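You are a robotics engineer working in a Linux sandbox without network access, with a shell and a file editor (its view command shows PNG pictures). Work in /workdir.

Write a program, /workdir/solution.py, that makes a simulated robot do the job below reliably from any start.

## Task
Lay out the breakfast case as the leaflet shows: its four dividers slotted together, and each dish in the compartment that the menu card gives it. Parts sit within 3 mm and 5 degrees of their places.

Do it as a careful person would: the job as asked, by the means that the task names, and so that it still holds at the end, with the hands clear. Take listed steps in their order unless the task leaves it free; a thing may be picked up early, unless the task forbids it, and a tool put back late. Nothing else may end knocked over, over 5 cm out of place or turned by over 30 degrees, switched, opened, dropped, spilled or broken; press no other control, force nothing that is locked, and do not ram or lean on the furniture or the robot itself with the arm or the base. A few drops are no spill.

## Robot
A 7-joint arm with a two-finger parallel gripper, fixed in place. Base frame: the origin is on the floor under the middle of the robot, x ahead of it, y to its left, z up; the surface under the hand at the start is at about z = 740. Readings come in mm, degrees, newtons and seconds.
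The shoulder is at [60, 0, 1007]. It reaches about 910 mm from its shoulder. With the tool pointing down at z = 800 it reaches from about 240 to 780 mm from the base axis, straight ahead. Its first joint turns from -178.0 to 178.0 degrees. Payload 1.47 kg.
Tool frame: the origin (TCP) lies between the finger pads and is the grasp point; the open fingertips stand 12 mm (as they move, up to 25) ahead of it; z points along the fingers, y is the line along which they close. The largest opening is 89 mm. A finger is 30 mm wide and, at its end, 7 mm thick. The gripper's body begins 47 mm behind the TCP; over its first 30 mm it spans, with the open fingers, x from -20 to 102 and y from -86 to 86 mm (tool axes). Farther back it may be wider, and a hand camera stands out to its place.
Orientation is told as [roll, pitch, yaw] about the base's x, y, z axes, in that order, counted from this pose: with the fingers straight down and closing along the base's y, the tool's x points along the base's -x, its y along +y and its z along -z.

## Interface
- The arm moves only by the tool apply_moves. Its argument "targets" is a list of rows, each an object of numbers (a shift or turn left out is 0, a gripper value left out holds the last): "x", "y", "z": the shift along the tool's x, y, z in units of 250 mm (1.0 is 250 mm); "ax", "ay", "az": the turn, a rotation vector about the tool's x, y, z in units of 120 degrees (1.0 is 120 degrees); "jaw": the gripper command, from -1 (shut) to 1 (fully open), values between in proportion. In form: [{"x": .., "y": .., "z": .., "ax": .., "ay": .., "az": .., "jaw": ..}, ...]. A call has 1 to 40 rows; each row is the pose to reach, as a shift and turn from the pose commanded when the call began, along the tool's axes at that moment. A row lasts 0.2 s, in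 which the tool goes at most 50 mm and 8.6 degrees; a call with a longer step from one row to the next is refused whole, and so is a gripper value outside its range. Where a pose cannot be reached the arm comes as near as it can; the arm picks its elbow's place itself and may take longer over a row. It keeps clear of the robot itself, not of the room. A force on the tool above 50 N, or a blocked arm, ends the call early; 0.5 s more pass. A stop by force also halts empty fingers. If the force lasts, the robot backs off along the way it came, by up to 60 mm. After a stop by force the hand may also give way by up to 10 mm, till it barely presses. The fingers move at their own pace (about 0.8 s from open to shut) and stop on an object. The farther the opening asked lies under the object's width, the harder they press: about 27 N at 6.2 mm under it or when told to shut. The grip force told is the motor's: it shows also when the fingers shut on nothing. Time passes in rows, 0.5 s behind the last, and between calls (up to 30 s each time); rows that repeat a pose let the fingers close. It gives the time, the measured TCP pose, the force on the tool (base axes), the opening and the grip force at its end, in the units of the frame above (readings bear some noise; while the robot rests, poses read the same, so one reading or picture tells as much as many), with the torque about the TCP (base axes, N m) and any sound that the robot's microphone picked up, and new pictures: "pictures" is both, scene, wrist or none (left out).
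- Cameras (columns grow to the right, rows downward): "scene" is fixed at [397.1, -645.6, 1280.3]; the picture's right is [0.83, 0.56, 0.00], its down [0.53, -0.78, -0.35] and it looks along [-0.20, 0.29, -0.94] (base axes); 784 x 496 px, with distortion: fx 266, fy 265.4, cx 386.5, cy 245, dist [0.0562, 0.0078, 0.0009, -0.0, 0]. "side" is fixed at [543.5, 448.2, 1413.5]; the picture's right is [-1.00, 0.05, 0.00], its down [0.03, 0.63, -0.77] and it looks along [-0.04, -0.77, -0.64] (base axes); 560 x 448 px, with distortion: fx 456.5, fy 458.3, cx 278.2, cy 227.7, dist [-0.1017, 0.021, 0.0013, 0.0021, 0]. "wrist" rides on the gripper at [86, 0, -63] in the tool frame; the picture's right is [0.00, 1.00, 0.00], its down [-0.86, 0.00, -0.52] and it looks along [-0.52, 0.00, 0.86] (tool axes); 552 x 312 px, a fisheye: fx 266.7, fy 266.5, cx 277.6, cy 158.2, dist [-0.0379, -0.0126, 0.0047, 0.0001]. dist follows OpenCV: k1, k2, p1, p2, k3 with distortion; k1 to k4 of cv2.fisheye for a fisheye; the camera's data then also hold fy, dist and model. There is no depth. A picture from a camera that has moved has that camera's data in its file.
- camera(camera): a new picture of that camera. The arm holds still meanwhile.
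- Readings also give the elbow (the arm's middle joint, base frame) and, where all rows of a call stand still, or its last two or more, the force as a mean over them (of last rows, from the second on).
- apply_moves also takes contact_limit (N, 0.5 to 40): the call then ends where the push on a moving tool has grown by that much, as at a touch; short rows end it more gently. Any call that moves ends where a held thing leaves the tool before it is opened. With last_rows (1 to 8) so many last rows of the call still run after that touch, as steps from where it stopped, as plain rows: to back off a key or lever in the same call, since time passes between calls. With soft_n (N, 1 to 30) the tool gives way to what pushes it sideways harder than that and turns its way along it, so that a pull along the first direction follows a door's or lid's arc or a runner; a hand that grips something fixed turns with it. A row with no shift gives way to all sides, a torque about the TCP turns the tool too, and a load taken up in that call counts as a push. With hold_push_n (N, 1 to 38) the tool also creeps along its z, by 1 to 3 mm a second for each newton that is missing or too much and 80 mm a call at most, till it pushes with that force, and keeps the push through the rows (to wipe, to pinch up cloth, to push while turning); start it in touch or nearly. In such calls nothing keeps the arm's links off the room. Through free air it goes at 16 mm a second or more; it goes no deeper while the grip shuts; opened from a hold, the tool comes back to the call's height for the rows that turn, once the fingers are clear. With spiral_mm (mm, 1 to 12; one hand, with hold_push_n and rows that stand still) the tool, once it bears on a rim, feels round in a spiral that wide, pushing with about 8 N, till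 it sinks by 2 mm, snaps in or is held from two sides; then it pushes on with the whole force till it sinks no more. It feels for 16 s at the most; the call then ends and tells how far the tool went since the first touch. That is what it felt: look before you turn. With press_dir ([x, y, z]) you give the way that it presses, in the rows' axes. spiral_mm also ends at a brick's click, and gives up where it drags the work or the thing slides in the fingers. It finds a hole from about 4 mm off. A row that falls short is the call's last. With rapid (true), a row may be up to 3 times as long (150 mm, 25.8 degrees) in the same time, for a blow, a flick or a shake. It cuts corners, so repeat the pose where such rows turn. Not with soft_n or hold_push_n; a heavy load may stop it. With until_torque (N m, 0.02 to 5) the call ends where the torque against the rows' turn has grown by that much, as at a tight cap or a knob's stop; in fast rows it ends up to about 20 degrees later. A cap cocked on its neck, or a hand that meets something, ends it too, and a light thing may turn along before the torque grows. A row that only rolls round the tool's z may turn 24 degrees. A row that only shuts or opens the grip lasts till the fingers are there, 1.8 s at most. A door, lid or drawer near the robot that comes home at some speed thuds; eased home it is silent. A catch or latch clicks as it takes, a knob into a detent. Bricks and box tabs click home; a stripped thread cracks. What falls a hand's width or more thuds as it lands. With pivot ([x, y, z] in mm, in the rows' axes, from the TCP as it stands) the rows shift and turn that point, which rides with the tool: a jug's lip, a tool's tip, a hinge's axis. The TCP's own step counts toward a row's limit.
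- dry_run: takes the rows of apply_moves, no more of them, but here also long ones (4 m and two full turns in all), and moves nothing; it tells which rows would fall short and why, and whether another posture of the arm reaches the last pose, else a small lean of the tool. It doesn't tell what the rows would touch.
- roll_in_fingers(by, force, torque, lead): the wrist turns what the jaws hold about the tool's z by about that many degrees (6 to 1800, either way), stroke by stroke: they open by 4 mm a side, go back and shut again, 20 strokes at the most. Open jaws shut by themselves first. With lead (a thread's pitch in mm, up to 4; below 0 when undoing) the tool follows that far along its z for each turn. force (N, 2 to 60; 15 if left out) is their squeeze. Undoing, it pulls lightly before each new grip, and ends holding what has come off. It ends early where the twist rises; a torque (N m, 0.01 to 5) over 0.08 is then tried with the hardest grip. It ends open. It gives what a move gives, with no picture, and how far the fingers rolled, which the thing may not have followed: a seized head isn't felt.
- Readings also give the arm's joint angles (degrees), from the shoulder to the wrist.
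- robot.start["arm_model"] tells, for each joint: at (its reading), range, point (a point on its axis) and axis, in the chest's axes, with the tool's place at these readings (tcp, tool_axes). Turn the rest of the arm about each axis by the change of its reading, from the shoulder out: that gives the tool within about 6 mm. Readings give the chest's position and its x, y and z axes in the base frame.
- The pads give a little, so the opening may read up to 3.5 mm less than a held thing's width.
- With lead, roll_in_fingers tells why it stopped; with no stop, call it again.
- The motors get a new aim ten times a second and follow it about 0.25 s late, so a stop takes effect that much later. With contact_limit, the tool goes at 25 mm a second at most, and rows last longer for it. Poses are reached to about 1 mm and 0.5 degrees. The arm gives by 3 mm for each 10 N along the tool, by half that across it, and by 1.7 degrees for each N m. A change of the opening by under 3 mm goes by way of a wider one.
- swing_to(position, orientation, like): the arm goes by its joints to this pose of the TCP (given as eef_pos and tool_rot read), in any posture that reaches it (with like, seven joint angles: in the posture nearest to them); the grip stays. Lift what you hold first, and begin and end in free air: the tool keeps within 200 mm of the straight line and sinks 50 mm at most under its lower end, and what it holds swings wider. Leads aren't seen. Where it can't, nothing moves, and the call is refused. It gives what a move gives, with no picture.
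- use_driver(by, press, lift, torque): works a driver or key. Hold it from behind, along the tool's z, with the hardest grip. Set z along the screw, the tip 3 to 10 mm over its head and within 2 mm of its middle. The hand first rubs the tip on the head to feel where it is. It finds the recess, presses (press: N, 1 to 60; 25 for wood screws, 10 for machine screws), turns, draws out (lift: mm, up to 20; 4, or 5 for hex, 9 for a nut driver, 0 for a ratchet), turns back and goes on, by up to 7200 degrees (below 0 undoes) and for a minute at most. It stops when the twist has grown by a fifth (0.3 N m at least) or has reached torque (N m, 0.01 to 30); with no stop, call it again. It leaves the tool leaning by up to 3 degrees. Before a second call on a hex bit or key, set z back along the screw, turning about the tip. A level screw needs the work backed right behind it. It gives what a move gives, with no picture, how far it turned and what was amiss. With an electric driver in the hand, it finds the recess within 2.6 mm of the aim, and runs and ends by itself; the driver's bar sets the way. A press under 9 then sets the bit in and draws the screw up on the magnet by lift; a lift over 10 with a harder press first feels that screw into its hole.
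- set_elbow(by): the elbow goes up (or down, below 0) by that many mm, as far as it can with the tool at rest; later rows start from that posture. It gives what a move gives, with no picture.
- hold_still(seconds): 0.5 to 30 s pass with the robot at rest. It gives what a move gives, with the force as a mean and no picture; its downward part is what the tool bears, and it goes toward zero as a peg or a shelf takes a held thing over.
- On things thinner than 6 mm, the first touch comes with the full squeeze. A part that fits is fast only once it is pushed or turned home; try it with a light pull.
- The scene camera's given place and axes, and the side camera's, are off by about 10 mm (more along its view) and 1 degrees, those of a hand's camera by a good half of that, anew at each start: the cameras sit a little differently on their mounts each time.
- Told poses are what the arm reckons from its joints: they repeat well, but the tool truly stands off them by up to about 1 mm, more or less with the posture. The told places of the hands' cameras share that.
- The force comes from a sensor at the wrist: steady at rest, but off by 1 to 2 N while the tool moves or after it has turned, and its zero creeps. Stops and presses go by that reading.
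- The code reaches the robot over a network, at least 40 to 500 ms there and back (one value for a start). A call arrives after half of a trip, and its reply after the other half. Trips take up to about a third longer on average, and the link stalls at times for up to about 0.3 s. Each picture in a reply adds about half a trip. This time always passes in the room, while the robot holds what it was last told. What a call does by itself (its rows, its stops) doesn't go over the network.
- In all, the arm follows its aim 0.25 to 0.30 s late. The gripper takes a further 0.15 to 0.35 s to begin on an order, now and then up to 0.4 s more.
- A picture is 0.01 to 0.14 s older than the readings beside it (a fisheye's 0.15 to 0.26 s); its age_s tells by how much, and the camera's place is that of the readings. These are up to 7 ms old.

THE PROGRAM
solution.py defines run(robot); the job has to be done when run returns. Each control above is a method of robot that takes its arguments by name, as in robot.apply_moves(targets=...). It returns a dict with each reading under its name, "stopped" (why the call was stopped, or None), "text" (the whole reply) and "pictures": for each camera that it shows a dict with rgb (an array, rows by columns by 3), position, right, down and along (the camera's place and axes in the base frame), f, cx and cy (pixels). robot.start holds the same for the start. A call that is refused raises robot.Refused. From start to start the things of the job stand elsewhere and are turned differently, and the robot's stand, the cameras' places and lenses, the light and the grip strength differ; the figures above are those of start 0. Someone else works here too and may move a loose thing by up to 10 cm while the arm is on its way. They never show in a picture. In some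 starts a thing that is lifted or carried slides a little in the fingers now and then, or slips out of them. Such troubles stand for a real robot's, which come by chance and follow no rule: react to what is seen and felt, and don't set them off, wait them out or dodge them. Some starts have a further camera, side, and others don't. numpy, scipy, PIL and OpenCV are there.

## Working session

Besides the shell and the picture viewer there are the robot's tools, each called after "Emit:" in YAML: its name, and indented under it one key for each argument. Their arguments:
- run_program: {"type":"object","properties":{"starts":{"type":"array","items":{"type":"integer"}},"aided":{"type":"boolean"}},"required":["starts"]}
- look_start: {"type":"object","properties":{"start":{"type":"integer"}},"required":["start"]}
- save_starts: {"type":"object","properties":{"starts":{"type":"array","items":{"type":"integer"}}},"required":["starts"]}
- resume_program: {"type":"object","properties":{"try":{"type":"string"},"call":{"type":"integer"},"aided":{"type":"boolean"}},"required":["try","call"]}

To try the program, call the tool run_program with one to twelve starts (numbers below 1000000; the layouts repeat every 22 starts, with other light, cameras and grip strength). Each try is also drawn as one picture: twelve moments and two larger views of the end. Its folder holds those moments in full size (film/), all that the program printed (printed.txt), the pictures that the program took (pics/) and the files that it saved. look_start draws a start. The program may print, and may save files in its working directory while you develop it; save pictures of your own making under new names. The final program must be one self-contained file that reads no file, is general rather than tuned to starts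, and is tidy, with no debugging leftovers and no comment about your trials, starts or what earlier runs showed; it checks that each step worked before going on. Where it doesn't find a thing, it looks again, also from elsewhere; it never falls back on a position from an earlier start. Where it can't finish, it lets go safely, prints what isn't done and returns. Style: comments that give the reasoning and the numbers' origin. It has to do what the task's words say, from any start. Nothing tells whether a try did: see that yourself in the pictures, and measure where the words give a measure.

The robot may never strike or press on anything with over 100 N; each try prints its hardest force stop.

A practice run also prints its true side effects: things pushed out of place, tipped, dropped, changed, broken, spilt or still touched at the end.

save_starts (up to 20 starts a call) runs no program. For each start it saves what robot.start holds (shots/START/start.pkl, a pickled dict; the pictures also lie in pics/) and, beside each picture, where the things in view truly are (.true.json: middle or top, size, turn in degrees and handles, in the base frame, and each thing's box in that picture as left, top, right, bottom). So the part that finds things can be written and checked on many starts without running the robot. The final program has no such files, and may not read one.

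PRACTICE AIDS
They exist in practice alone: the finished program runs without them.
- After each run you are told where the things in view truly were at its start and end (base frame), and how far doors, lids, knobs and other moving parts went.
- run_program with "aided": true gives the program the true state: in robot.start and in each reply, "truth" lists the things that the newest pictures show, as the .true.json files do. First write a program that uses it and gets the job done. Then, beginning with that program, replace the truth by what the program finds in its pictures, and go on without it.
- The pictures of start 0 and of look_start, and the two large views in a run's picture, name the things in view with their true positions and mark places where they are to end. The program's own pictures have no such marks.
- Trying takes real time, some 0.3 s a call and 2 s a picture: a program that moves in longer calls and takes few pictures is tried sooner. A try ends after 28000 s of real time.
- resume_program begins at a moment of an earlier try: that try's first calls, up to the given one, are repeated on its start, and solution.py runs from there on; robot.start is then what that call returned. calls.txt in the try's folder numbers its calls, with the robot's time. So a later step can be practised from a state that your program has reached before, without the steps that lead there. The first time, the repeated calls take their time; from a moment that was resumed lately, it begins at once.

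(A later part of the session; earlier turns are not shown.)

```bash
cd /workdir && sed -n 420,860p solution.py
```

```text
def rectangle(length, width, z, count):
    """So many points on each edge of a level rectangle, counter-clockwise as seen from above."""
    corners = np.array([[1, 1, 0], [-1, 1, 0], [-1, -1, 0], [1, -1, 0]]) * [length / 2, width / 2, 0]
    sides = np.roll(corners, -1, 0) - corners
    points = corners + np.linspace(0, 1, count + 2)[1:-1, None, None] * sides + z * UP
    return level_edges(points.reshape(-1, 3), np.tile(unit(sides), (count, 1)))


def ring_edges(radius, z, normals, beyond):
    return Edges(*np.broadcast_arrays(radius * OUTWARD + z * UP, np.cross(UP, OUTWARD), normals, beyond))


def joined(*parts):
    return Edges(*map(np.vstack, zip(*parts)))


def silhouette(*parts):
    """These edges wherever just one of the two faces that meet there shows."""
    edges = joined(*parts)
    return joined(edges, edges._replace(normals=edges.beyond, beyond=edges.normals))


def case_rim(inset, count):
    return rectangle(CASE[0] - 2 * inset, CASE[1] - 2 * inset, CASE[2] / 2, count)


def on_board(colour, points):
    """A probe on a leaning board, whose frame lies at the middle of its foot with x to the right."""
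    slope = turn(x=BOARD_SLOPE)
    return Probe(colour, apply(slope, points), slope[:3, 2])


def around(middles, offsets):
    return (middles[:, None] + offsets).reshape(-1, 3)


# The glossy rim is lighter than the wall inside it and darker than the table outside it.
CASE_EDGES = joined(case_rim(0, 42), case_rim(WALL, 42))
CASE_PROBES = [Probe("not pale", case_rim(5, 6).points), Probe("pale", case_rim(-8, 6).points),
               Probe("black", case_rim(3, 6).points),
               Probe("red", grid([-85, -36, 36, 85], [-75, -33, 33, 75], [FLOOR]))]

GROOVE = rectangle(HOLDER[0], 9, HOLDER[2] / 2, 8)
HOLDER_EDGES = joined(rectangle(*HOLDER[:2], HOLDER[2] / 2, 20),
                      *(GROOVE._replace(points=GROOVE.points + [0, slot, 0]) for slot in SLOTS))

FLANK = OUTWARD - .07 * UP                                             # the normals of a dish's wall
RIM_EDGES = joined(ring_edges(23.2, 22.9, UP, -UP), ring_edges(25.8, 22.4, UP, -UP))
FOOT_EDGES = ring_edges(21.8, -22.5, FLANK, -UP)
DISH_EDGES = joined(RIM_EDGES, FOOT_EDGES)
FALLEN_EDGES = silhouette(ring_edges(25.8, 22.4, FLANK, UP), FOOT_EDGES, *(
    ring_edges(24.3 + .07 * z, z, FLANK, np.roll(FLANK, 1, 0))._replace(tangents=UP + .07 * OUTWARD)
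    for z in np.linspace(-18, 18, 14)))

DISCS = grid([163.5, 111, 58.5], [-53, 0, 53], [0])[:, [1, 0, 2]]      # 37 wide, back row first
CARD_PROBES = [on_board("vivid", around(DISCS[row:row + 3], circle(13, 0, 6))) for row in (0, 3, 6)]
CARD_PROBES += [on_board("white", around(DISCS[column::3], circle(26, 0, 6))) for column in range(3)]
PANELS = grid([-150, -50, 50, 150], [66, 193], [0])                    # the leaflet's eight drawings
LEAFLET_PROBES = [on_board("not pale", around(PANELS[column:column + 2], grid([-33, 0, 33], [-12, 12], [0])))
                  for column in (0, 2, 4, 6)]
LEAFLET_PROBES += [on_board("pale", around(PANELS, grid([-51, 51], [0], [0]))),
                   on_board("pale", around(PANELS, grid([-25, 25], [-46, 50], [0])))]


def dish_probes(colour):
    """An upright dish: its glaze, its food and its inner wall; last, the table behind it."""
    top, outward = DISH[2] / 2, circle(1, 0, 12)
    return [Probe(colour, np.vstack([circle(24.7, top, 12), circle(25, 10, 12), circle(24, -5, 12)]),
                  np.vstack([np.tile(UP, (12, 1)), outward - .45 * UP, outward - .45 * UP])),
            Probe(FOOD[colour], np.vstack([circle(11, top - 1, 8), circle(4, top - 1, 3)])),
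            Probe("not pale", circle(22, top, 12)),
            Probe("pale", circle(34, top, 12), .4 * UP - outward)]


def fallen_probes(colour):
    """A dish from any side; its lower half may be hidden in a compartment."""
    top, glaze = DISH[2] / 2, "china" if colour == "white" else colour
    rings = ((24, 19), (23, 6), (22, -6), (21, -19), (14, -top))
    points = np.vstack([circle(radius, z, 12) for radius, z in rings])
    normals = np.vstack([circle(1, 0, 12)] * 4 + [-UP] * 12)
    return [Probe(glaze, points[:24], normals[:24]), Probe(glaze, points, normals),
            Probe("not " + glaze, np.vstack([circle(17, top, 8), circle(7, top, 4)]))]


def find_fallen_dish(views, spots, colour):
    """A dish near one of these spots, however it lies, and how sure that is (0 to 1).

    Its colours tell where it is, but hardly how it is turned: the outline decides that.
    """
    def best(guesses):
        poses, contrasts = zip(*guesses)
        scores = contrasts * likeness(views, np.array(poses), probes) ** .15
        return poses[scores.argmax()], scores.max()

    probes, level, free = fallen_probes(colour), [3, 3, 3, 0, 0, 0], [3, 3, 3, 7, 7, 0]
    pose, _ = find(views, spots, dish_probes(colour)[:-1], level)
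    guesses = [trace(views, pose, FALLEN_EDGES, level)]
    # The likeliest spots are those that show the glaze in the most views.
    core = Probe(probes[0].colour, grid([-12, 12], [-12, 12], [-15, 0]))
    votes = sum(np.nansum(view.colour_at(inv(view.camera) @ spots, core), 1) ** .5 for view in views)
    likeliest = spots[np.argsort(-votes)[:150]]
    # It may be propped on a divider, lie on its side, or stand upside down.
    for lean, count, spread in ((38, 8, free), (LYING, 8, free), (180, 1, level)):
        for yaw in range(0, 360, 360 // count):
            pose, _ = find(views, likeliest @ turn(z=yaw) @ turn(y=lean), probes, spread)
            guesses.append(trace(views, pose, FALLEN_EDGES, spread))
    # End for end it has nearly the same outline, so the best guess is also tried that way round.
    return best([*guesses, trace(views, best(guesses)[0] @ turn(y=180), FALLEN_EDGES, free)])


def top_edges(colour):
    """The edges of a divider's top, but for the end toward -x; its glossy faces only mirror the table."""
    length, thick, height = DIVIDER[colour] - .5                  # less its rounded edges
    edges = rectangle(length, thick, height / 2, 20)
    return Edges(*(part[edges.points[:, 0] > 1 - length / 2] for part in edges))


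def divider_probes(colour):
    """An upright divider whose end toward +x is out over the table; last, the holder beside it."""
    half, _, top = DIVIDER[colour] / 2
    return [Probe("not " + colour, grid([half + 3, half + 7], [-1, 1], [top])),
            Probe(colour, grid([half - 2, half - 5, half - 9], [0], [top])),
            Probe(colour, grid(np.linspace(-55, half - 15, 10), [0], [top])),
            Probe(colour, grid(np.linspace(4 - half, -60, 5), [0], [top])),
            Probe("wood", grid([-40, 0, 40], [-16, 16], [-5]))]


def divider_edges(colour):
    """A divider's outline from any side. Its notches, 7 wide, open upward in a red one."""
    half, thick, top = DIVIDER[colour] / 2 * [1, 1, 1 if colour == "red" else -1]
    near, far = CELL[0 if colour == "red" else 1] / 2 + np.array([-3.5, 3.5])
    corners = np.array([[near, 0, top], [near, 0, 0], [far, 0, 0], [far, 0, top],
                        [half, 0, top], [half, 0, -top]])
    corners = np.vstack([corners, corners[::-1] * [-1, 1, 1]])
    parts = []
    for start, end in zip(corners, np.roll(corners, -1, 0)):
        points = np.linspace(start, end, int(norm(end - start) ** .5) + 2)[1:-1]
        along = unit(end - start)
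        outward = np.cross(along, [0, top, 0])
        parts += [Edges(*np.broadcast_arrays(points + thick * face, along, face, outward))
                  for face in grid([0], [-1, 1], [0])]
    return silhouette(*parts)


def settle_divider(views, bar, colour):
    """How a divider that runs along this pose's x lies, and the contrast of its outline."""
    def best(poses, spread):
        # Only its notches tell top from bottom; where they are hidden, upright is the likelier.
        return max((trace(views, pose, edges, spread) for pose in poses),
                   key=lambda guess: guess[1] + .03 * min(guess[0][2, 2], 0))

    edges = divider_edges(colour)
    starts = [bar @ shift(x) @ turn(x=roll) for x, roll in grid([-28, 0, 28], [-90, -45, 0, 45, 90])]
    bar, _ = best(starts, [6, 2.5, 4, 15, 2.5, 1.5])
    return best([bar @ turn(x=roll) for roll in (-15, 0, 15, 165, 180, 195)], [8, 1.5, 1.5, 8, 1, .7])


def find_fallen_divider(views, near, colour, bars):
    """A divider near this pose that is none of the known bars, and how sure that is (0 to 1).

    It is first sought as a line of its colour that differs from what lies on both sides of it.
    """
    line = grid(np.linspace(-.46, .46, 10) * DIVIDER[colour][0], [0], [0])
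    clears = [view.beside(pieces(bars)) for view in views]

    def score(poses, known):
        points, aside = apply(poses, line), 18 * unit(np.cross(UP, poses[:, None, :3, 0]))
        fits = []
        for view in views:
            left, middle, right = (view.pixels(apply(inv(view.camera), points + side * aside))
                                   for side in (-1, 0, 1))
            fits.append((.3 + .7 * np.nan_to_num(sample(view.shows(colour), middle), nan=1))
                        * np.sqrt(view.contrast(middle, left) * view.contrast(middle, right)))
        free = np.all([gap(points, *bar) > 4 for bar in known], 0)
        return np.sqrt(np.where(free, np.mean(fits, 0), .1)).mean(1)

    def unexplained(pose):
        """The share of its outline that lies off the known bars: over half for a real one."""
        outlines = [view.outline(inv(view.camera) @ pose, divider_edges(colour))[1] for view in views]
        off = [sample(clear, at[None]) for clear, at in zip(clears, outlines) if len(at)]
        return np.hstack(off).mean() if off else 0

    # From the table up to the top of one that stands on the case's rim.
    seeds = seeds_around(place(near), 130, 9, TABLE + np.array([6, 20, 34, 48]), range(0, 180, 5))
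    tried = []
    for _ in range(3):
        bar, _ = search(lambda poses: score(poses, bars + tried), seeds, [6, 3, 5, 0, 4, 2])
        tried.append((bar, DIVIDER[colour]))
    poses, contrasts = zip(*(settle_divider(views, bar, colour) for bar, _ in tried))
    scores = score(np.array(poses), bars) * contrasts * [ramp(unexplained(pose), 0, .5) for pose in poses]
    return poses[scores.argmax()], scores.max()


def holder_probes(filled):
    """The holder, with a divider of the given colour in each of the given slots."""
    top = HOLDER[2] / 2
    probes = [Probe("wood", grid([-52, -20, 20, 52], [-92, -52, 0, 52, 92], [top])),
              Probe("white", np.vstack([grid([-72, 72], [-52, 0, 52], [-top]),
                                        grid([-40, 0, 40], [-125, 125], [-top])])),
              Probe("not pale", grid([-50, -20, 20, 50], SLOTS, [top]))]
    for slot, colour in filled.items():
        length, _, height = DIVIDER[colour]
        probes.append(Probe(colour, grid(np.linspace(-.47, .47, 10) * length, [slot], [height - 4])))
    return probes


def read_menu(views, card):
    """The colours of the card's nine discs, back row first and from left to right."""
    colours = list(FOOD)
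    fits = [[likeness(views, card[None], [on_board(colour, disc + circle(10, 0, 8))])[0]
             for colour in colours] for disc in DISCS]
    discs, chosen = linear_sum_assignment(np.log(fits), maximize=True)
    return [colours[k] for k in chosen], np.array(fits)[discs, chosen].min()


def calibrate(views, case):
    """The camera's true mount and the case's pose, from views of the case with the hand turned.

    An error of the mount turns with the hand while the case stays, which tells the two apart.
    """
    def seen_from(view, x):
        return inv(view.tool @ stepped(CAMERA, x[:6])) @ stepped(case, x[6:])

    spread = [8, 8, 12, 1, 1, 1, 20, 20, 0, 0, 0, 5]              # twice the mount's told error
    # The outer edge goes first: from far off the two edges of the rim cannot be told apart.
    x, _ = adjust(views, seen_from, case_rim(0, 42), spread, (24, 16, 10, 6, 4))
    x, agreement = adjust(views, seen_from, CASE_EDGES, spread, (3, 2, 2), x)
    return stepped(CAMERA, x[:6]), stepped(case, x[6:]), agreement


# ---------------------------------------------------------------------------------------------
# Moving. Ways are laid out round the base, so that they neither cross it nor wind up the wrist.

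CRUISE = 865.0                    # a carried dish then passes 15 mm over the dishes in the case


def pose_at(angle, radius, z, twist=0.0, roll=0.0, pitch=0.0):
    """A tool pose. Without twist the camera is on the far side; pitch raises the camera's side."""
    return (shift(*SHOULDER[:2]) @ turn(z=angle) @ shift(radius, 0, z)
            @ turn(z=-twist) @ turn(x=roll) @ turn(y=-pitch) @ DOWN)


def coordinates(pose):
    """The numbers that give this pose in pose_at."""
    yaw, roll, pitch = Rotation.from_matrix((pose @ DOWN)[..., :3, :3]).as_euler("ZXY", degrees=True).T
    return np.array([azimuth(pose), reach(pose), pose[..., 2, 3], wrap(azimuth(pose) - yaw), roll, -pitch])


def at_height(pose, z):
    return shift(z=z - pose[2, 3]) @ pose


def way(start, goal, step, bow=0.0):
    """Poses from start to goal, bowed toward the base, at most step mm and a row's 8 degrees apart."""
    first, last = coordinates(start), coordinates(goal)
    inward = np.array([0, -bow, 0, 0, 0, 0])
    count = 1
    while True:
        poses = np.array([pose_at(*first + share * (last - first) + np.sin(np.pi * share) * inward)
                          for share in np.linspace(0, 1, count + 1)])
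        turns = Rotation.from_matrix((inv(poses[:-1]) @ poses[1:])[:, :3, :3]).magnitude()
        excess = max(apart(poses[:-1], poses[1:]).max() / step, np.degrees(turns.max()) / 8)
        if excess <= 1:
            return poses[1:]
        count = int(count * excess) + 1


def reachable(poses):
    """Whether the arm takes these poses with the elbow up, short of its joints' ends.

    From the arm model: the upper arm is 298 long and the forearm 351; the wrist's centre lies
    247 behind the TCP and 76 off the tool's axis, on the side that the forearm comes from.
    """
    tool_x, tool_z = poses[..., :3, 0], poses[..., :3, 2]
    flange = place(poses) - 247 * tool_z - SHOULDER
    forearm = unit(flange * [1, 1, 0])
    for _ in range(8):
        bend = np.sum(forearm * tool_z, -1, keepdims=True)
        side = unit(forearm - bend * tool_z)
        wrist = flange - 76 * side
        span = norm(wrist, axis=-1, keepdims=True)
        slope = (np.arcsin(wrist[..., 2:] / span)
                 - np.arccos(np.clip((span ** 2 + 351 ** 2 - 298 ** 2) / (2 * 351 * span), -1, 1)))
        forearm = unit(wrist * [1, 1, 0]) * np.cos(slope) + UP * np.sin(slope)
    # The wrist stays well bent, and bent downward: if it straightens, the forearm spins round.
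    downward = -np.sum(unit(tool_z - bend * forearm) * unit(UP - np.sin(slope) * forearm), -1)
    bent = (bend[..., 0] < np.cos(np.radians(20))) & (downward > np.cos(np.radians(72)))
    unwound = np.sum(side * tool_x, -1) > np.cos(np.radians(150))
    return bent & unwound & (span[..., 0] < 298 + 351 - 8) & (norm(flange[..., :2], axis=-1) > NEAREST)


def overhead(pose):
    """The pose at cruising height or above, drawn toward the base if the reach asks for it."""
    angle, radius, z, *turns = coordinates(pose)
    poses = np.array([pose_at(angle, radius - inward, max(z, CRUISE), *turns) for inward in range(0, 250, 5)])
    return poses[reachable(poses).argmax()]


@cache
def hand(opening):
    """Points on the hand's surface: the fingers, the camera and the body up to the wrist."""
    fingers = [(block[:, None] + block).reshape(-1, 3) / 2 for block in finger_blocks(opening)]
    body = [circle(radius, z, 12) for radius, z in ((50, -80), (80, -140), (60, -200), (70, -260))]
    return np.unique(np.vstack([*fingers, grid([50, 102], [-40, 0, 40], [-47, -110]), *body]), axis=0)


def clearance(poses, points, obstacles):
    """For each pose, the least distance of these points on the tool from the obstacles."""
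    points = apply(poses, points)
    room = np.full(points.shape[:-2], np.inf)
    for obstacle in obstacles:
        room = np.minimum(room, gap(points, *obstacle).min(-1))
    return room


class Arm:
    """Keeps the commanded pose, from which the rows of a call count."""

    def __init__(self, robot):
        self.robot, self.reading = robot, robot.start
        self.pose, self.opening, self.mount = self.measured(), WIDEST, CAMERA
        self.load = np.zeros((0, 3))                              # points on what is held
        self.origin = None                                        # the pose and opening it was taken with

    def measured(self):
        axes = Rotation.from_euler("xyz", self.reading["tool_rot"], degrees=True).as_matrix()
        return frame(self.reading["eef_pos"], axes) @ UNTURNED

    def width(self):
        return self.reading["gripper_width"]

    def holds(self):
        return len(self.load) > 0

    def follow(self, poses, **options):
        """Runs through the poses, a row for each; True if a touch has ended that early."""
        # A call takes 40 rows, in units of 250 mm and 120 degrees.
        for batch in np.array_split(poses, (len(poses) + 39) // 40):
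            rows = [dict(zip(("x", "y", "z", "ax", "ay", "az"), row), jaw=2 * self.opening / WIDEST - 1)
                    for row in (step_between(self.pose, batch) / np.repeat([250, 120], 3)).tolist()]
            try:
                self.reading = self.robot.apply_moves(targets=rows, **options)
            except self.robot.Refused as refusal:
                raise Trouble(f"a move was refused ({refusal})") from refusal
            stop = self.reading["stopped"] or ""
            if "left the tool" in stop or self.holds() and self.width() < self.opening + 2:
                self.pose = self.measured()
                self.release(self.origin[1])
                raise Trouble("it slipped out of the fingers")
            if "on the row's line" in stop:                       # a touch: the aim rests on the way
                line = unit(place(batch[-1]) - place(self.pose))
                nearest = batch[apart(batch, self.measured()).argmin()]
                self.pose = shift(*line * (line @ (place(self.measured()) - place(nearest)))) @ nearest
                return True
            if stop or "out of reach" in self.reading["text"]:
                self.pose = self.measured()
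                raise Trouble(stop or "it is out of reach")
            self.pose = batch[-1]
        return False

    def go(self, goal, step=30):
        self.follow(way(self.pose, goal, step))

    def feel(self, goal, force, step):
        """Goes toward the goal till the push has grown by this force; True if it has."""
        return self.follow(way(self.pose, goal, step), contact_limit=force)

    def rise(self):
        if self.pose[2, 3] < CRUISE - 1:
            self.go(overhead(self.pose), 20)

    def set_fingers(self, opening):
        self.opening = opening
        self.follow([self.pose] * 2)

    def grip(self, width, load):
        self.origin = self.pose, self.opening
        self.set_fingers(max(0, width - 7))                       # that far under, it grips fully
        if not -4.5 < self.width() - width < 2.5:                 # the pads give by up to 3.5
            self.release(self.origin[1])
            raise Trouble("the fingers did not shut on it")
        self.load = load

    def release(self, opening):
        self.load = np.zeros((0, 3))
        self.set_fingers(opening)

    def look(self):
        """A view from here. The row at rest outlasts the picture's age."""
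        self.follow([self.pose], pictures="wrist")
        picture = self.reading["pictures"]["wrist"]
        # The camera's axes are told more finely than the tool's angles.
        axes = np.column_stack([picture[axis] for axis in ("right", "down", "along")]) @ CAMERA[:3, :3].T
        tool = frame(self.reading["eef_pos"], Rotation.from_matrix(axes).as_matrix())
        return View(picture, tool, self.width(), self.mount)

    def swing(self, goal):
        """Goes by the joints, to the posture with the elbow straight up; by rows if refused."""
        angle, _, _, twist, _, _ = coordinates(goal).tolist()
        angles = Rotation.from_matrix((goal @ UNTURNED)[:3, :3]).as_euler("xyz", degrees=True)
        try:
            self.reading = self.robot.swing_to(position=place(goal).tolist(), orientation=angles.tolist(),
                                               like=[angle, 0, 0, 105, 0, 75, twist])
            self.pose = self.measured() if self.reading["stopped"] else goal
        except self.robot.Refused:
            self.go(goal)

    def raise_elbow(self):
        """Rows let the elbow drift to the side, which costs reach and room for the wrist."""
        if abs(self.reading["joint angles"][2]) > 12 or abs(self.reading["joint angles"][4]) > 100:
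            self.swing(self.pose)


# ---------------------------------------------------------------------------------------------
# The job.

# Rings of views as azimuths, radius, height and pitch: first the table, then the boards behind
# it. The second survey fills the gaps of the first and reaches farther round.
SURVEYS = ((((45, 10, -25, -60), 480, 1100, 28), ((-50, -15, 20), 520, 1050, 55)),
           (((62, 28, -8, -42, -78), 400, 1020, 22), ((-68, -32, 2, 38), 620, 1050, 40)))
# The leaflet's order: the long dividers, the short ones across them, then the dishes from the
# back row to the front and from right to left. A seat is a divider's pose in the case's frame.
SEATS = {"back long divider": ("red", shift(0, CELL[1] / 2, 6)),
         "front long divider": ("red", shift(0, -CELL[1] / 2, 6)),
         "right short divider": ("black", shift(CELL[0] / 2, 0, 6) @ turn(z=90)),
         "left short divider": ("black", shift(-CELL[0] / 2, 0, 6) @ turn(z=90))}
DISH_ORDER = (2, 1, 0, 5, 4, 3, 8, 7, 6)
TRIES = 7                         # a fallen part may take several moves, and may slip again
TOLERANCE = 2.0                   # the task's 3 mm, less the camera's error
DISH_OPENING = 70.0               # 9 mm of play on either side of a dish on the table
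CELL_OPENING = 59.0               # just free of a dish, as its neighbours stand close
DIVIDER_OPENING = 20.0
WIDE_OPENING = 40.0               # 7 mm of play on either side of a divider that lies flat
BOTH_WAYS = np.array([turn(), turn(z=180)])


def pinch(x, z, opening, pitch=0.0):
    """The tool pose that has the middle between the fingertips at this point of a part."""
    return shift(x, 0, z) @ turn(y=-pitch) @ DOWN @ shift(z=-fingertip(opening))
```

```bash
cd /workdir && sed -n 860,1260p solution.py
```

```text
def all_round(pose, step):
    """Level poses at this place, turned all round from the way that the pose leans."""
    return frame(place(pose)) @ np.array([turn(z=heading(pose[:3, 2]) + yaw) for yaw in range(0, 360, step)])


def dish_grips(dish, pitch):
    """Grips all round a dish's rim. The tips stay above the dividers, which end 19 below it."""
    depth = min(14, (16.5 - 15 * np.sin(np.radians(pitch))) / np.cos(np.radians(pitch)))
    return all_round(dish, 6) @ pinch(0, DISH[2] / 2, DISH[0], pitch) @ shift(z=depth)


def rolled(divider, roll):
    """A divider tilted in the holder's wide slot, about a line 9 mm under its middle."""
    return divider @ shift(z=-9) @ turn(x=roll) @ shift(z=9)


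def divider_grip(divider, colour, roll, pitch):
    """A grip on a divider, and the divider's pose in that grip.

    It lies off the middle, so that the camera sees the end; a black one is held where the fingers
    fit between the red ones. The lowest corner of the open fingers stays 1.5 mm above the holder.
    """
    height = -3.5 + np.sin(np.radians([pitch, abs(roll)])) @ [15, DIVIDER_OPENING / 2 + 7]
    hold = pinch(25 if colour == "red" else 12, height, DIVIDER[colour][1], pitch)
    return rolled(divider, roll) @ hold, inv(hold)


# Grips across a divider that lies flat: the tips go down to what it lies on, or 4 mm under it.
EDGE_HOLDS = np.concatenate([BOTH_WAYS @ pinch(x, -7, DIVIDER["red"][2])
                             for x in (0, -15, 15, -55, 55, -80, 80)])


def awkwardness(grips, opening, obstacles):
    """A cost for tool poses: it grows with the wrist's twist, and as the hand has under 12 mm of room.

    A touch would cost 144.
    """
    costs, within = np.full(len(grips), np.inf), reachable(grips) & (tilt(grips @ DOWN) < 68)
    if within.any():
        room = clearance(grips[within], hand(opening), obstacles)
        costs[within] = np.maximum(12 - room, 0) ** 2 + (coordinates(grips[within])[3] / 50) ** 2
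    return costs


def cheapest(plans):
    """The best of these plans, each a tuple that begins with its cost."""
    cost, *plan = min(plans, key=lambda plan: plan[0], default=[np.inf])
    if cost == np.inf:
        raise Trouble("the hand cannot get there")
    return plan


class Bench:
    """Knows where things are, and takes the hand from one to another."""

    def __init__(self, robot):
        self.arm = Arm(robot)
        self.views, self.surveys = [], 0
        self.things = {}                                          # name: (pose, size)
        self.case = self.holder = None
        self.menu = []
        self.filled = dict(SLOTS)                                 # what is in the holder
        self.ground = []                                          # places known to be on the table

    def obstacles(self, *but):
        return [thing for name, thing in self.things.items() if name not in but]

    def boards(self):
        return [self.things[name] for name in ("leaflet", "menu card") if name in self.things]

    def travel(self, goal):
        """Up, across and down to the goal.

        The way bends where a board is in it, and the hand is levelled meanwhile if the wrist needs it.
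        """
        self.arm.rise()
        ends, points = [self.arm.pose, overhead(goal)], np.vstack([hand(self.arm.opening), self.arm.load])
        levelled = [overhead(pose_at(*coordinates(end)[:4])) for end in ends]

        def room(poses):
            return min(25, clearance(poses, points, self.boards()).min()) - 100 * np.sum(~reachable(poses))

        step = 30 if self.arm.holds() else 45                     # 150 or 225 mm a second
        ways = [np.concatenate([way(*leg, step, bow) for leg in itertools.pairwise(stops)])
                for stops in (ends, [ends[0], *levelled, ends[1]]) for bow in (0, 40, 80, 140)]
        self.arm.follow([*max(ways, key=room), ends[1], *way(ends[1], goal, 20)])

    def hover(self, grip, opening):
        """Goes over a grip. The fingers open only once they are clear of everything."""
        self.arm.rise()
        self.arm.opening = opening
        self.travel(overhead(grip))
        self.arm.raise_elbow()

    def put(self, goal, opening):
        """Lowers the held part to a touch (3 N, just above the sensor's error) and lets go of it."""
        self.travel(shift(z=35) @ goal)
        self.arm.feel(shift(z=-12) @ goal, 3, 3)
        self.arm.release(opening)

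    def let_go(self):
        """Puts a held part back where it was taken, and lifts the hand clear."""
        if self.arm.holds():
            try:
                self.put(*self.arm.origin)
            except Trouble:
                with suppress(Trouble):
                    self.arm.feel(at_height(self.arm.pose, TABLE), 3, 4)
                self.arm.release(self.arm.origin[1])
        self.arm.rise()

    def survey(self):
        """Views of the whole table. The first ones are reached by the joints, from whatever posture."""
        self.arm.rise()
        self.arm.set_fingers(WIDEST)
        self.views = []
        for angles, radius, z, pitch in SURVEYS[self.surveys % len(SURVEYS)]:
            for angle in angles:
                station = pose_at(angle, radius, z, pitch=pitch)
                if self.surveys:
                    self.travel(station)
                else:
                    self.arm.swing(station)
                self.views.append(self.arm.look())
        self.surveys += 1

    def look_round(self, spot):
        """Views of a spot from four sides, each from as far out as the boards allow."""
        views, opening = [], self.arm.opening if self.arm.holds() else WIDEST
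        above = shift(*spot[:2, 3], TABLE + 190)                  # 70 out from here, it is mid-picture
        for twist in np.array([135, 45, -45, -135]) * (1 if coordinates(self.arm.pose)[3] > 0 else -1):
            for out in (70, 30, -10, -50):
                station = overhead(above @ turn(z=azimuth(spot) - twist) @ shift(out) @ DOWN)
                if reachable(station) and clearance(station, hand(WIDEST), self.boards()) > 20:
                    self.hover(station, opening)
                    views.append(self.arm.look())
                    break
        if len(views) < 2:
            raise Trouble("the camera cannot get there")
        return views

    def seek(self, name, seeds, probes, spread, least):
        """Finds a thing on the free table in the last survey, or else in a new one."""
        def best(seeds):
            room = clearance(seeds, MIDDLE, self.obstacles(name, *FOOD))
            return find(self.views, seeds[room > 15], probes, spread)

        for again in range(len(SURVEYS)):
            if again:
                self.survey()
            # Coarse seeds may lock on to a part of the thing, so finer ones follow round the best.
            pose, score = best(best(seeds)[0] @ seeds_around([0, 0], 110, 10, 0, range(-12, 13, 6)))
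            if score > least:
                return pose
        raise Trouble(f"the {name} was not found")

    def find_case(self):
        """Finds it, then looks from close by, along each side that the wrist can turn to."""
        seeds = seeds_around([450, -50], 520, 20, TABLE + CASE[2] / 2, range(0, 180, 15))
        case = self.seek("case", seeds, CASE_PROBES, [10, 10, 0, 0, 0, 7], .55)
        sides = sorted((case @ turn(z=yaw) for yaw in range(0, 360, 90)),
                       key=lambda side: coordinates(side @ DOWN)[3])
        close = []
        for side, offset in itertools.product(sides, ((25, 45, 160), (25, -35, 110))):
            station = side @ shift(*offset) @ DOWN
            if reachable(station):
                self.hover(station, WIDEST)
                close.append(self.arm.look())
        mount, case, agreement = calibrate(self.views + close, case)
        if agreement < .45:
            raise Trouble("the camera could not be calibrated on the case")
        self.arm.mount = mount
        self.views = [View(view.picture, view.tool, view.opening, mount) for view in self.views]
        # The case's front is the long side that faces the robot; its y points to the back.
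        self.note_case(case if case[:3, 1] @ (place(case) - SHOULDER) > 0 else case @ turn(z=180))

    def note_case(self, case):
        self.case = case
        self.things["case"] = case @ shift(z=2), CASE + [0, 0, 4]     # up to the dividers' tops

    def find_moved_case(self):
        """Looks round for the case, and comes back to where the hand was."""
        here = self.arm.pose
        views = self.look_round(self.case)
        self.travel(here)
        seeds = self.case @ seeds_around([0, 0], 130, 7, 0, range(-40, 41, 5))
        case, _ = find(views, seeds, CASE_PROBES, [4, 4, 0, 0, 0, 2])
        case, _ = fit(views, case, case_rim(0, 42), [8, 8, 0, 0, 0, 3], (16, 10, 6, 4))
        case, agreement = fit(views, case, CASE_EDGES, [3, 3, 0, 0, 0, 1.5], (3, 2))
        if agreement < .22:
            raise Trouble("the case was not found again")
        return case

    def follow_case(self, *views):
        """Updates the case's pose: it stands loose, and the arm's error varies with its posture."""
        before, view = self.case, views[-1]
        case, agreement = fit(views, before, CASE_EDGES, [3, 3, 0, 0, 0, 1.5], (4, 3, 2))
        _, at, out = view.outline(inv(view.camera) @ case, case_rim(0, 42))
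        # In its place, a quarter or more of the rim agrees, and its outer edge has a contrast of .8.
        if agreement < .22 or view.contrast(at[None] - 2 * out, at[None] + 2 * out).mean() < .68:
            case = self.find_moved_case()
        self.note_case(case)
        if apart(case @ BOTH_WAYS @ shift(*CELL), before @ BOTH_WAYS @ shift(*CELL)).max() > 6:
            for colour in FOOD:
                dish, _ = self.things[colour]
                if gap(place(dish)[None], before, CASE)[0] < 5:
                    self.things[colour] = case @ inv(before) @ dish, DISH
            raise Trouble("the case has been moved")

    def note_holder(self, holder):
        self.holder = holder
        self.things["holder"] = holder @ shift(z=9), np.array([209.0, 200, 34])     # with its dividers

    def find_board(self, name, probes, size, spacing):
        seeds = seeds_around([450, -150], 700, spacing, TABLE, range(0, 360, 15))
        seeds = seeds[np.sum(seeds[:, :2, 1] * unit(place(seeds)[:, :2]), 1) > .5]      # facing the robot
        board = self.seek(name, seeds, probes, [spacing / 2, spacing / 2, 0, 0, 0, 7], .6)
        self.things[name] = board_block(board, *size)
        return board

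    def take_stock(self, _again):
        """Finds everything, with seeds all over the arm's reach, and reads the menu."""
        # The wrist may start wound up: bring it back on its own side before swinging freely.
        angle, radius, z, twist, _, _ = coordinates(self.arm.pose)
        if abs(twist) > 120:
            self.arm.swing(pose_at(angle, radius, z, 120 * np.sign(self.arm.reading["joint angles"][6])))
        self.survey()
        self.find_case()
        self.find_board("leaflet", LEAFLET_PROBES, LEAFLET, 24)
        seeds = seeds_around([450, 100], 620, 18, TABLE + HOLDER[2] / 2, range(0, 360, 15))
        self.note_holder(self.seek("holder", seeds, holder_probes(self.filled), [9, 9, 0, 0, 0, 7], .65))
        self.menu, worst = read_menu(self.views, self.find_board("menu card", CARD_PROBES, CARD, 16))
        if worst < .1:
            raise Trouble("the menu card could not be read")
        seeds = seeds_around([350, -100], 620, 12, TABLE + DISH[2] / 2)
        for colour in FOOD:
            dish = self.seek(f"{colour} dish", seeds, dish_probes(colour), [5, 5, 0, 0, 0, 0], .6)
            self.things[colour] = dish, DISH
        places = [place(self.things[name][0]) for name in ("case", "holder", *FOOD)]
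        self.ground = np.vstack([np.linspace(a, b, 5) for a, b in itertools.combinations(places, 2)])


class Dividers:
    """Takes the dividers from the holder to their seats."""

    def __init__(self, bench):
        self.bench, self.arm = bench, bench.arm
        self.seated = []

    def in_slot(self, slot):
        return self.bench.holder @ shift(0, slot, DIVIDER["red"][2] / 2)

    def spot(self, views, colour, near):
        """A divider that stands in the holder near this pose, and how well it shows."""
        seeds = stepped(near, grid(range(-30, 31, 5), range(-24, 25, 3), [0], [0], [0], [-3, 0, 3]))
        return find(views, seeds, divider_probes(colour), [2, 1, 0, 0, 0, 1])

    def plans(self, divider, colour, seat):
        """The least awkward ends to have under the camera, for each lean that the reach may need."""
        dividers, seats = divider @ BOTH_WAYS, seat @ BOTH_WAYS
        for pitch, roll in grid([10, 20, 30], range(-24, 25, 4)):
            grips, _ = divider_grip(dividers, colour, roll, pitch)
            goals, _ = divider_grip(self.bench.case @ seats, colour, 0, pitch)
            takes = awkwardness(shift(z=25) @ grips, DIVIDER_OPENING, self.bench.obstacles("holder"))
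            puts = awkwardness(shift(z=45) @ goals, DIVIDER_OPENING, self.bench.obstacles("case"))
            yield (takes.min() + puts.min() + pitch + 4 * abs(roll),
                   dividers[takes.argmin()], seats[puts.argmin()], roll, pitch)

    def close_on(self, colour, grip, held, width, short=3):
        """Goes to a grip, or to a touch that is at most so far short of it, and shuts the fingers."""
        if self.arm.feel(grip, 5, 4) and apart(self.arm.pose, grip) > short:
            raise Trouble("the fingers met something")
        self.arm.grip(width, apply(held, grid(np.linspace(-.5, .5, 5), [0], [-.5]) * DIVIDER[colour]))

    def take(self, colour, seat):
        """Draws the nearest divider of this colour. Gives its pose in the hand, and its seat."""
        slot, divider = cheapest((reach(self.in_slot(slot)), slot, self.in_slot(slot))
                                 for slot, kind in self.bench.filled.items() if kind == colour)
        for _ in range(TRIES):
            aim, seat, roll, pitch = cheapest(self.plans(divider, colour, seat))
            self.bench.hover(divider_grip(aim, colour, roll, pitch)[0], DIVIDER_OPENING)
            view = self.arm.look()
            divider, score = self.spot([view], colour, aim)
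            if score < .4:
                raise Trouble("it was not seen in the holder")
            # Its shadow can pass for it by colour: the sides are traced first, then the end along them.
            for spread in ([3, 3, 0, 0, 0, 2], [12, .5, 0, 0, 0, .3]):
                divider, _ = trace([view], divider, top_edges(colour), spread)
            if apart(divider, aim) < 7:
                break
        else:
            raise Trouble("its place in the holder stays unclear")
        grip, held = divider_grip(divider, colour, roll, pitch)
        self.arm.go(shift(z=24) @ grip, 20)
        self.close_on(colour, grip, held, DIVIDER[colour][1])
        del self.bench.filled[slot]
        self.arm.go(shift(z=24) @ grip, 8)
        return held, seat

    def lower(self, home, above, asides, short):
        """Lowers the held divider to less than short above home; it tries aside if it catches."""
        for aside in ((0, 0), *asides):
            goal = shift(*home[:2, :2] @ aside) @ home
            self.arm.go(shift(z=above) @ goal, 15)
            self.arm.feel(shift(z=-5) @ goal, 5, 2)
            if self.arm.pose[2, 3] - goal[2, 3] < short:
                self.arm.release(DIVIDER_OPENING)
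                return
        raise Trouble("it did not go into its slot")

    def slot_in(self, colour, held, seat):
        # From here the divider's end shows against the table, in one picture with the case's rim.
        self.bench.travel(self.bench.case @ seat @ shift(30, 0, 55) @ inv(held))
        view = self.arm.look()
        self.bench.follow_case(view)
        divider, _ = trace([view], view.tool @ held, top_edges(colour), [1, .5, 0, 0, 0, .3])
        # The guides begin 22 above the seat; a divider that is 7 into them slides home once free.
        self.lower(self.bench.case @ seat @ inv(divider) @ view.tool, 31,
                   [(0, 1.2), (0, -1.2), (1.2, 0), (-1.2, 0)], 15)

    def press_home(self, seat):
        """Presses lightly on the divider's middle with shut fingers, and feels how high it stands."""
        touches = self.bench.case @ seat @ BOTH_WAYS @ pinch(0, DIVIDER["red"][2] / 2, 0)
        touch, = cheapest(zip(awkwardness(touches, 0, self.bench.boards()), touches))
        self.bench.hover(touch, 0)
        self.arm.go(shift(z=28) @ touch, 15)
        if not self.arm.feel(shift(z=-6) @ touch, 5, 3) or self.arm.pose[2, 3] > touch[2, 3] + TOLERANCE:
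            raise Trouble("it does not sit on the case's floor")

    def lay(self, again, colour, seat):
        """Seats a divider. After a failed try, it first finds out where that has left things."""
        if not (again and self.recover(colour, seat)):
            self.slot_in(colour, *self.take(colour, seat))
        self.press_home(seat)
        self.seated.append((colour, seat))

    # A divider that has fallen ---------------------------------------------------------------

    def bars(self):
        """The case's walls and the dividers whose places are known, as boxes."""
        case = self.bench.case
        bars = [(case @ turn(z=90 * side) @ shift(y=(CASE[1 - side % 2] - WALL) / 2),
                 np.array([CASE[side % 2], WALL, CASE[2]])) for side in range(4)]
        bars += [(case @ seat, DIVIDER[colour]) for colour, seat in self.seated]
        return bars + [(self.in_slot(slot), DIVIDER[colour]) for slot, colour in self.bench.filled.items()]

    def solids(self):
        """The obstacles in more detail, for a hand that goes low among them."""
        table = shift(z=TABLE - 100), np.array([3000.0, 3000, 200])
        floor = self.bench.case @ shift(z=(FLOOR - CASE[2]) / 2), np.array([*CASE[:2], FLOOR])
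        holder = self.bench.holder, HOLDER
        return [table, floor, holder, *self.bars(), *self.bench.obstacles("case", "holder")]

    def count(self):
        """Finds the holder again and sees which of its slots are filled."""
        views = self.bench.look_round(self.bench.holder)
        seeds = self.bench.holder @ seeds_around([0, 0], 120, 10, 0, range(-40, 41, 8))
        holder, score = find(views, seeds, holder_probes(self.bench.filled), [4, 4, 0, 0, 0, 3])
        if score < .5:
            raise Trouble("the holder was not found again")
        self.bench.note_holder(trace(views, holder, HOLDER_EDGES, [3, 2, 0, 0, 0, 1.5])[0])
        self.bench.filled = {}
        for slot, colour in itertools.product(SLOTS, DIVIDER):
            divider, score = self.spot(views, colour, self.in_slot(slot))
            if score > .65:
                divider, _ = settle_divider(views, divider, colour)
                offset = step_between(self.in_slot(slot), divider)
                if abs(divider[2, 2]) > .85 and abs(divider[2, 0]) < .04 and norm(offset[1:3]) < 6:
                    self.bench.filled[slot] = colour

    def pinches(self, divider, colour):
        """Grips on a divider's faces from its top edge, with its pose in each and the opening.

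        A flat one swings up about its bottom edge as they shut. That takes an end with room under
        it, and fingers that reach right across it, or it is pushed away.
        """
        _, thick, height = DIVIDER[colour]
        for swing in (0, -18, 18, -35, 35):
            points = [*grid([-72, 72], [-11]), *grid([-55, -10, 10, 55] if abs(swing) < 30 else [], [-2.5])]
            holds = np.concatenate([BOTH_WAYS @ pinch(x, z, thick) for x, z in points])
            grips = divider @ shift(z=-height / 2) @ turn(x=swing) @ shift(z=height / 2) @ holds
            opening = 24 + .6 * abs(swing)
            for cost, grip, hold in zip(awkwardness(grips, opening, self.solids()), grips, holds):
                approach = np.array([at_height(grip @ shift(z=-35), z) for z in (grip[2, 3], CRUISE)])
                if cost < 90 and reachable(approach).all() and self.best_slot(hold)[0] < np.inf:
                    yield cost + (abs(hold[0, 3]) + abs(swing) + tilt(grip @ DOWN)) / 8, grip, hold, opening

    def best_slot(self, hold):
        """The tool pose that stands a divider in an empty slot of the holder, after its cost.

        Held by an end, it goes in 10 mm off the middle, so that the fingers pass beside the holder.
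        """
        options = grid(SLOTS.keys() - self.bench.filled.keys(), [0, -7, 7, -14, 14], [0, 180])
        homes = np.array([rolled(self.in_slot(slot), roll) @ turn(z=yaw) @ shift(hold[0, 3] / 7) @ hold
                          for slot, roll, yaw in options])
        costs = awkwardness(shift(z=35) @ homes, DIVIDER_OPENING, self.bench.boards())
        costs += 4 * abs(options[:, 1])
        return costs.min(), homes[costs.argmin()]
```

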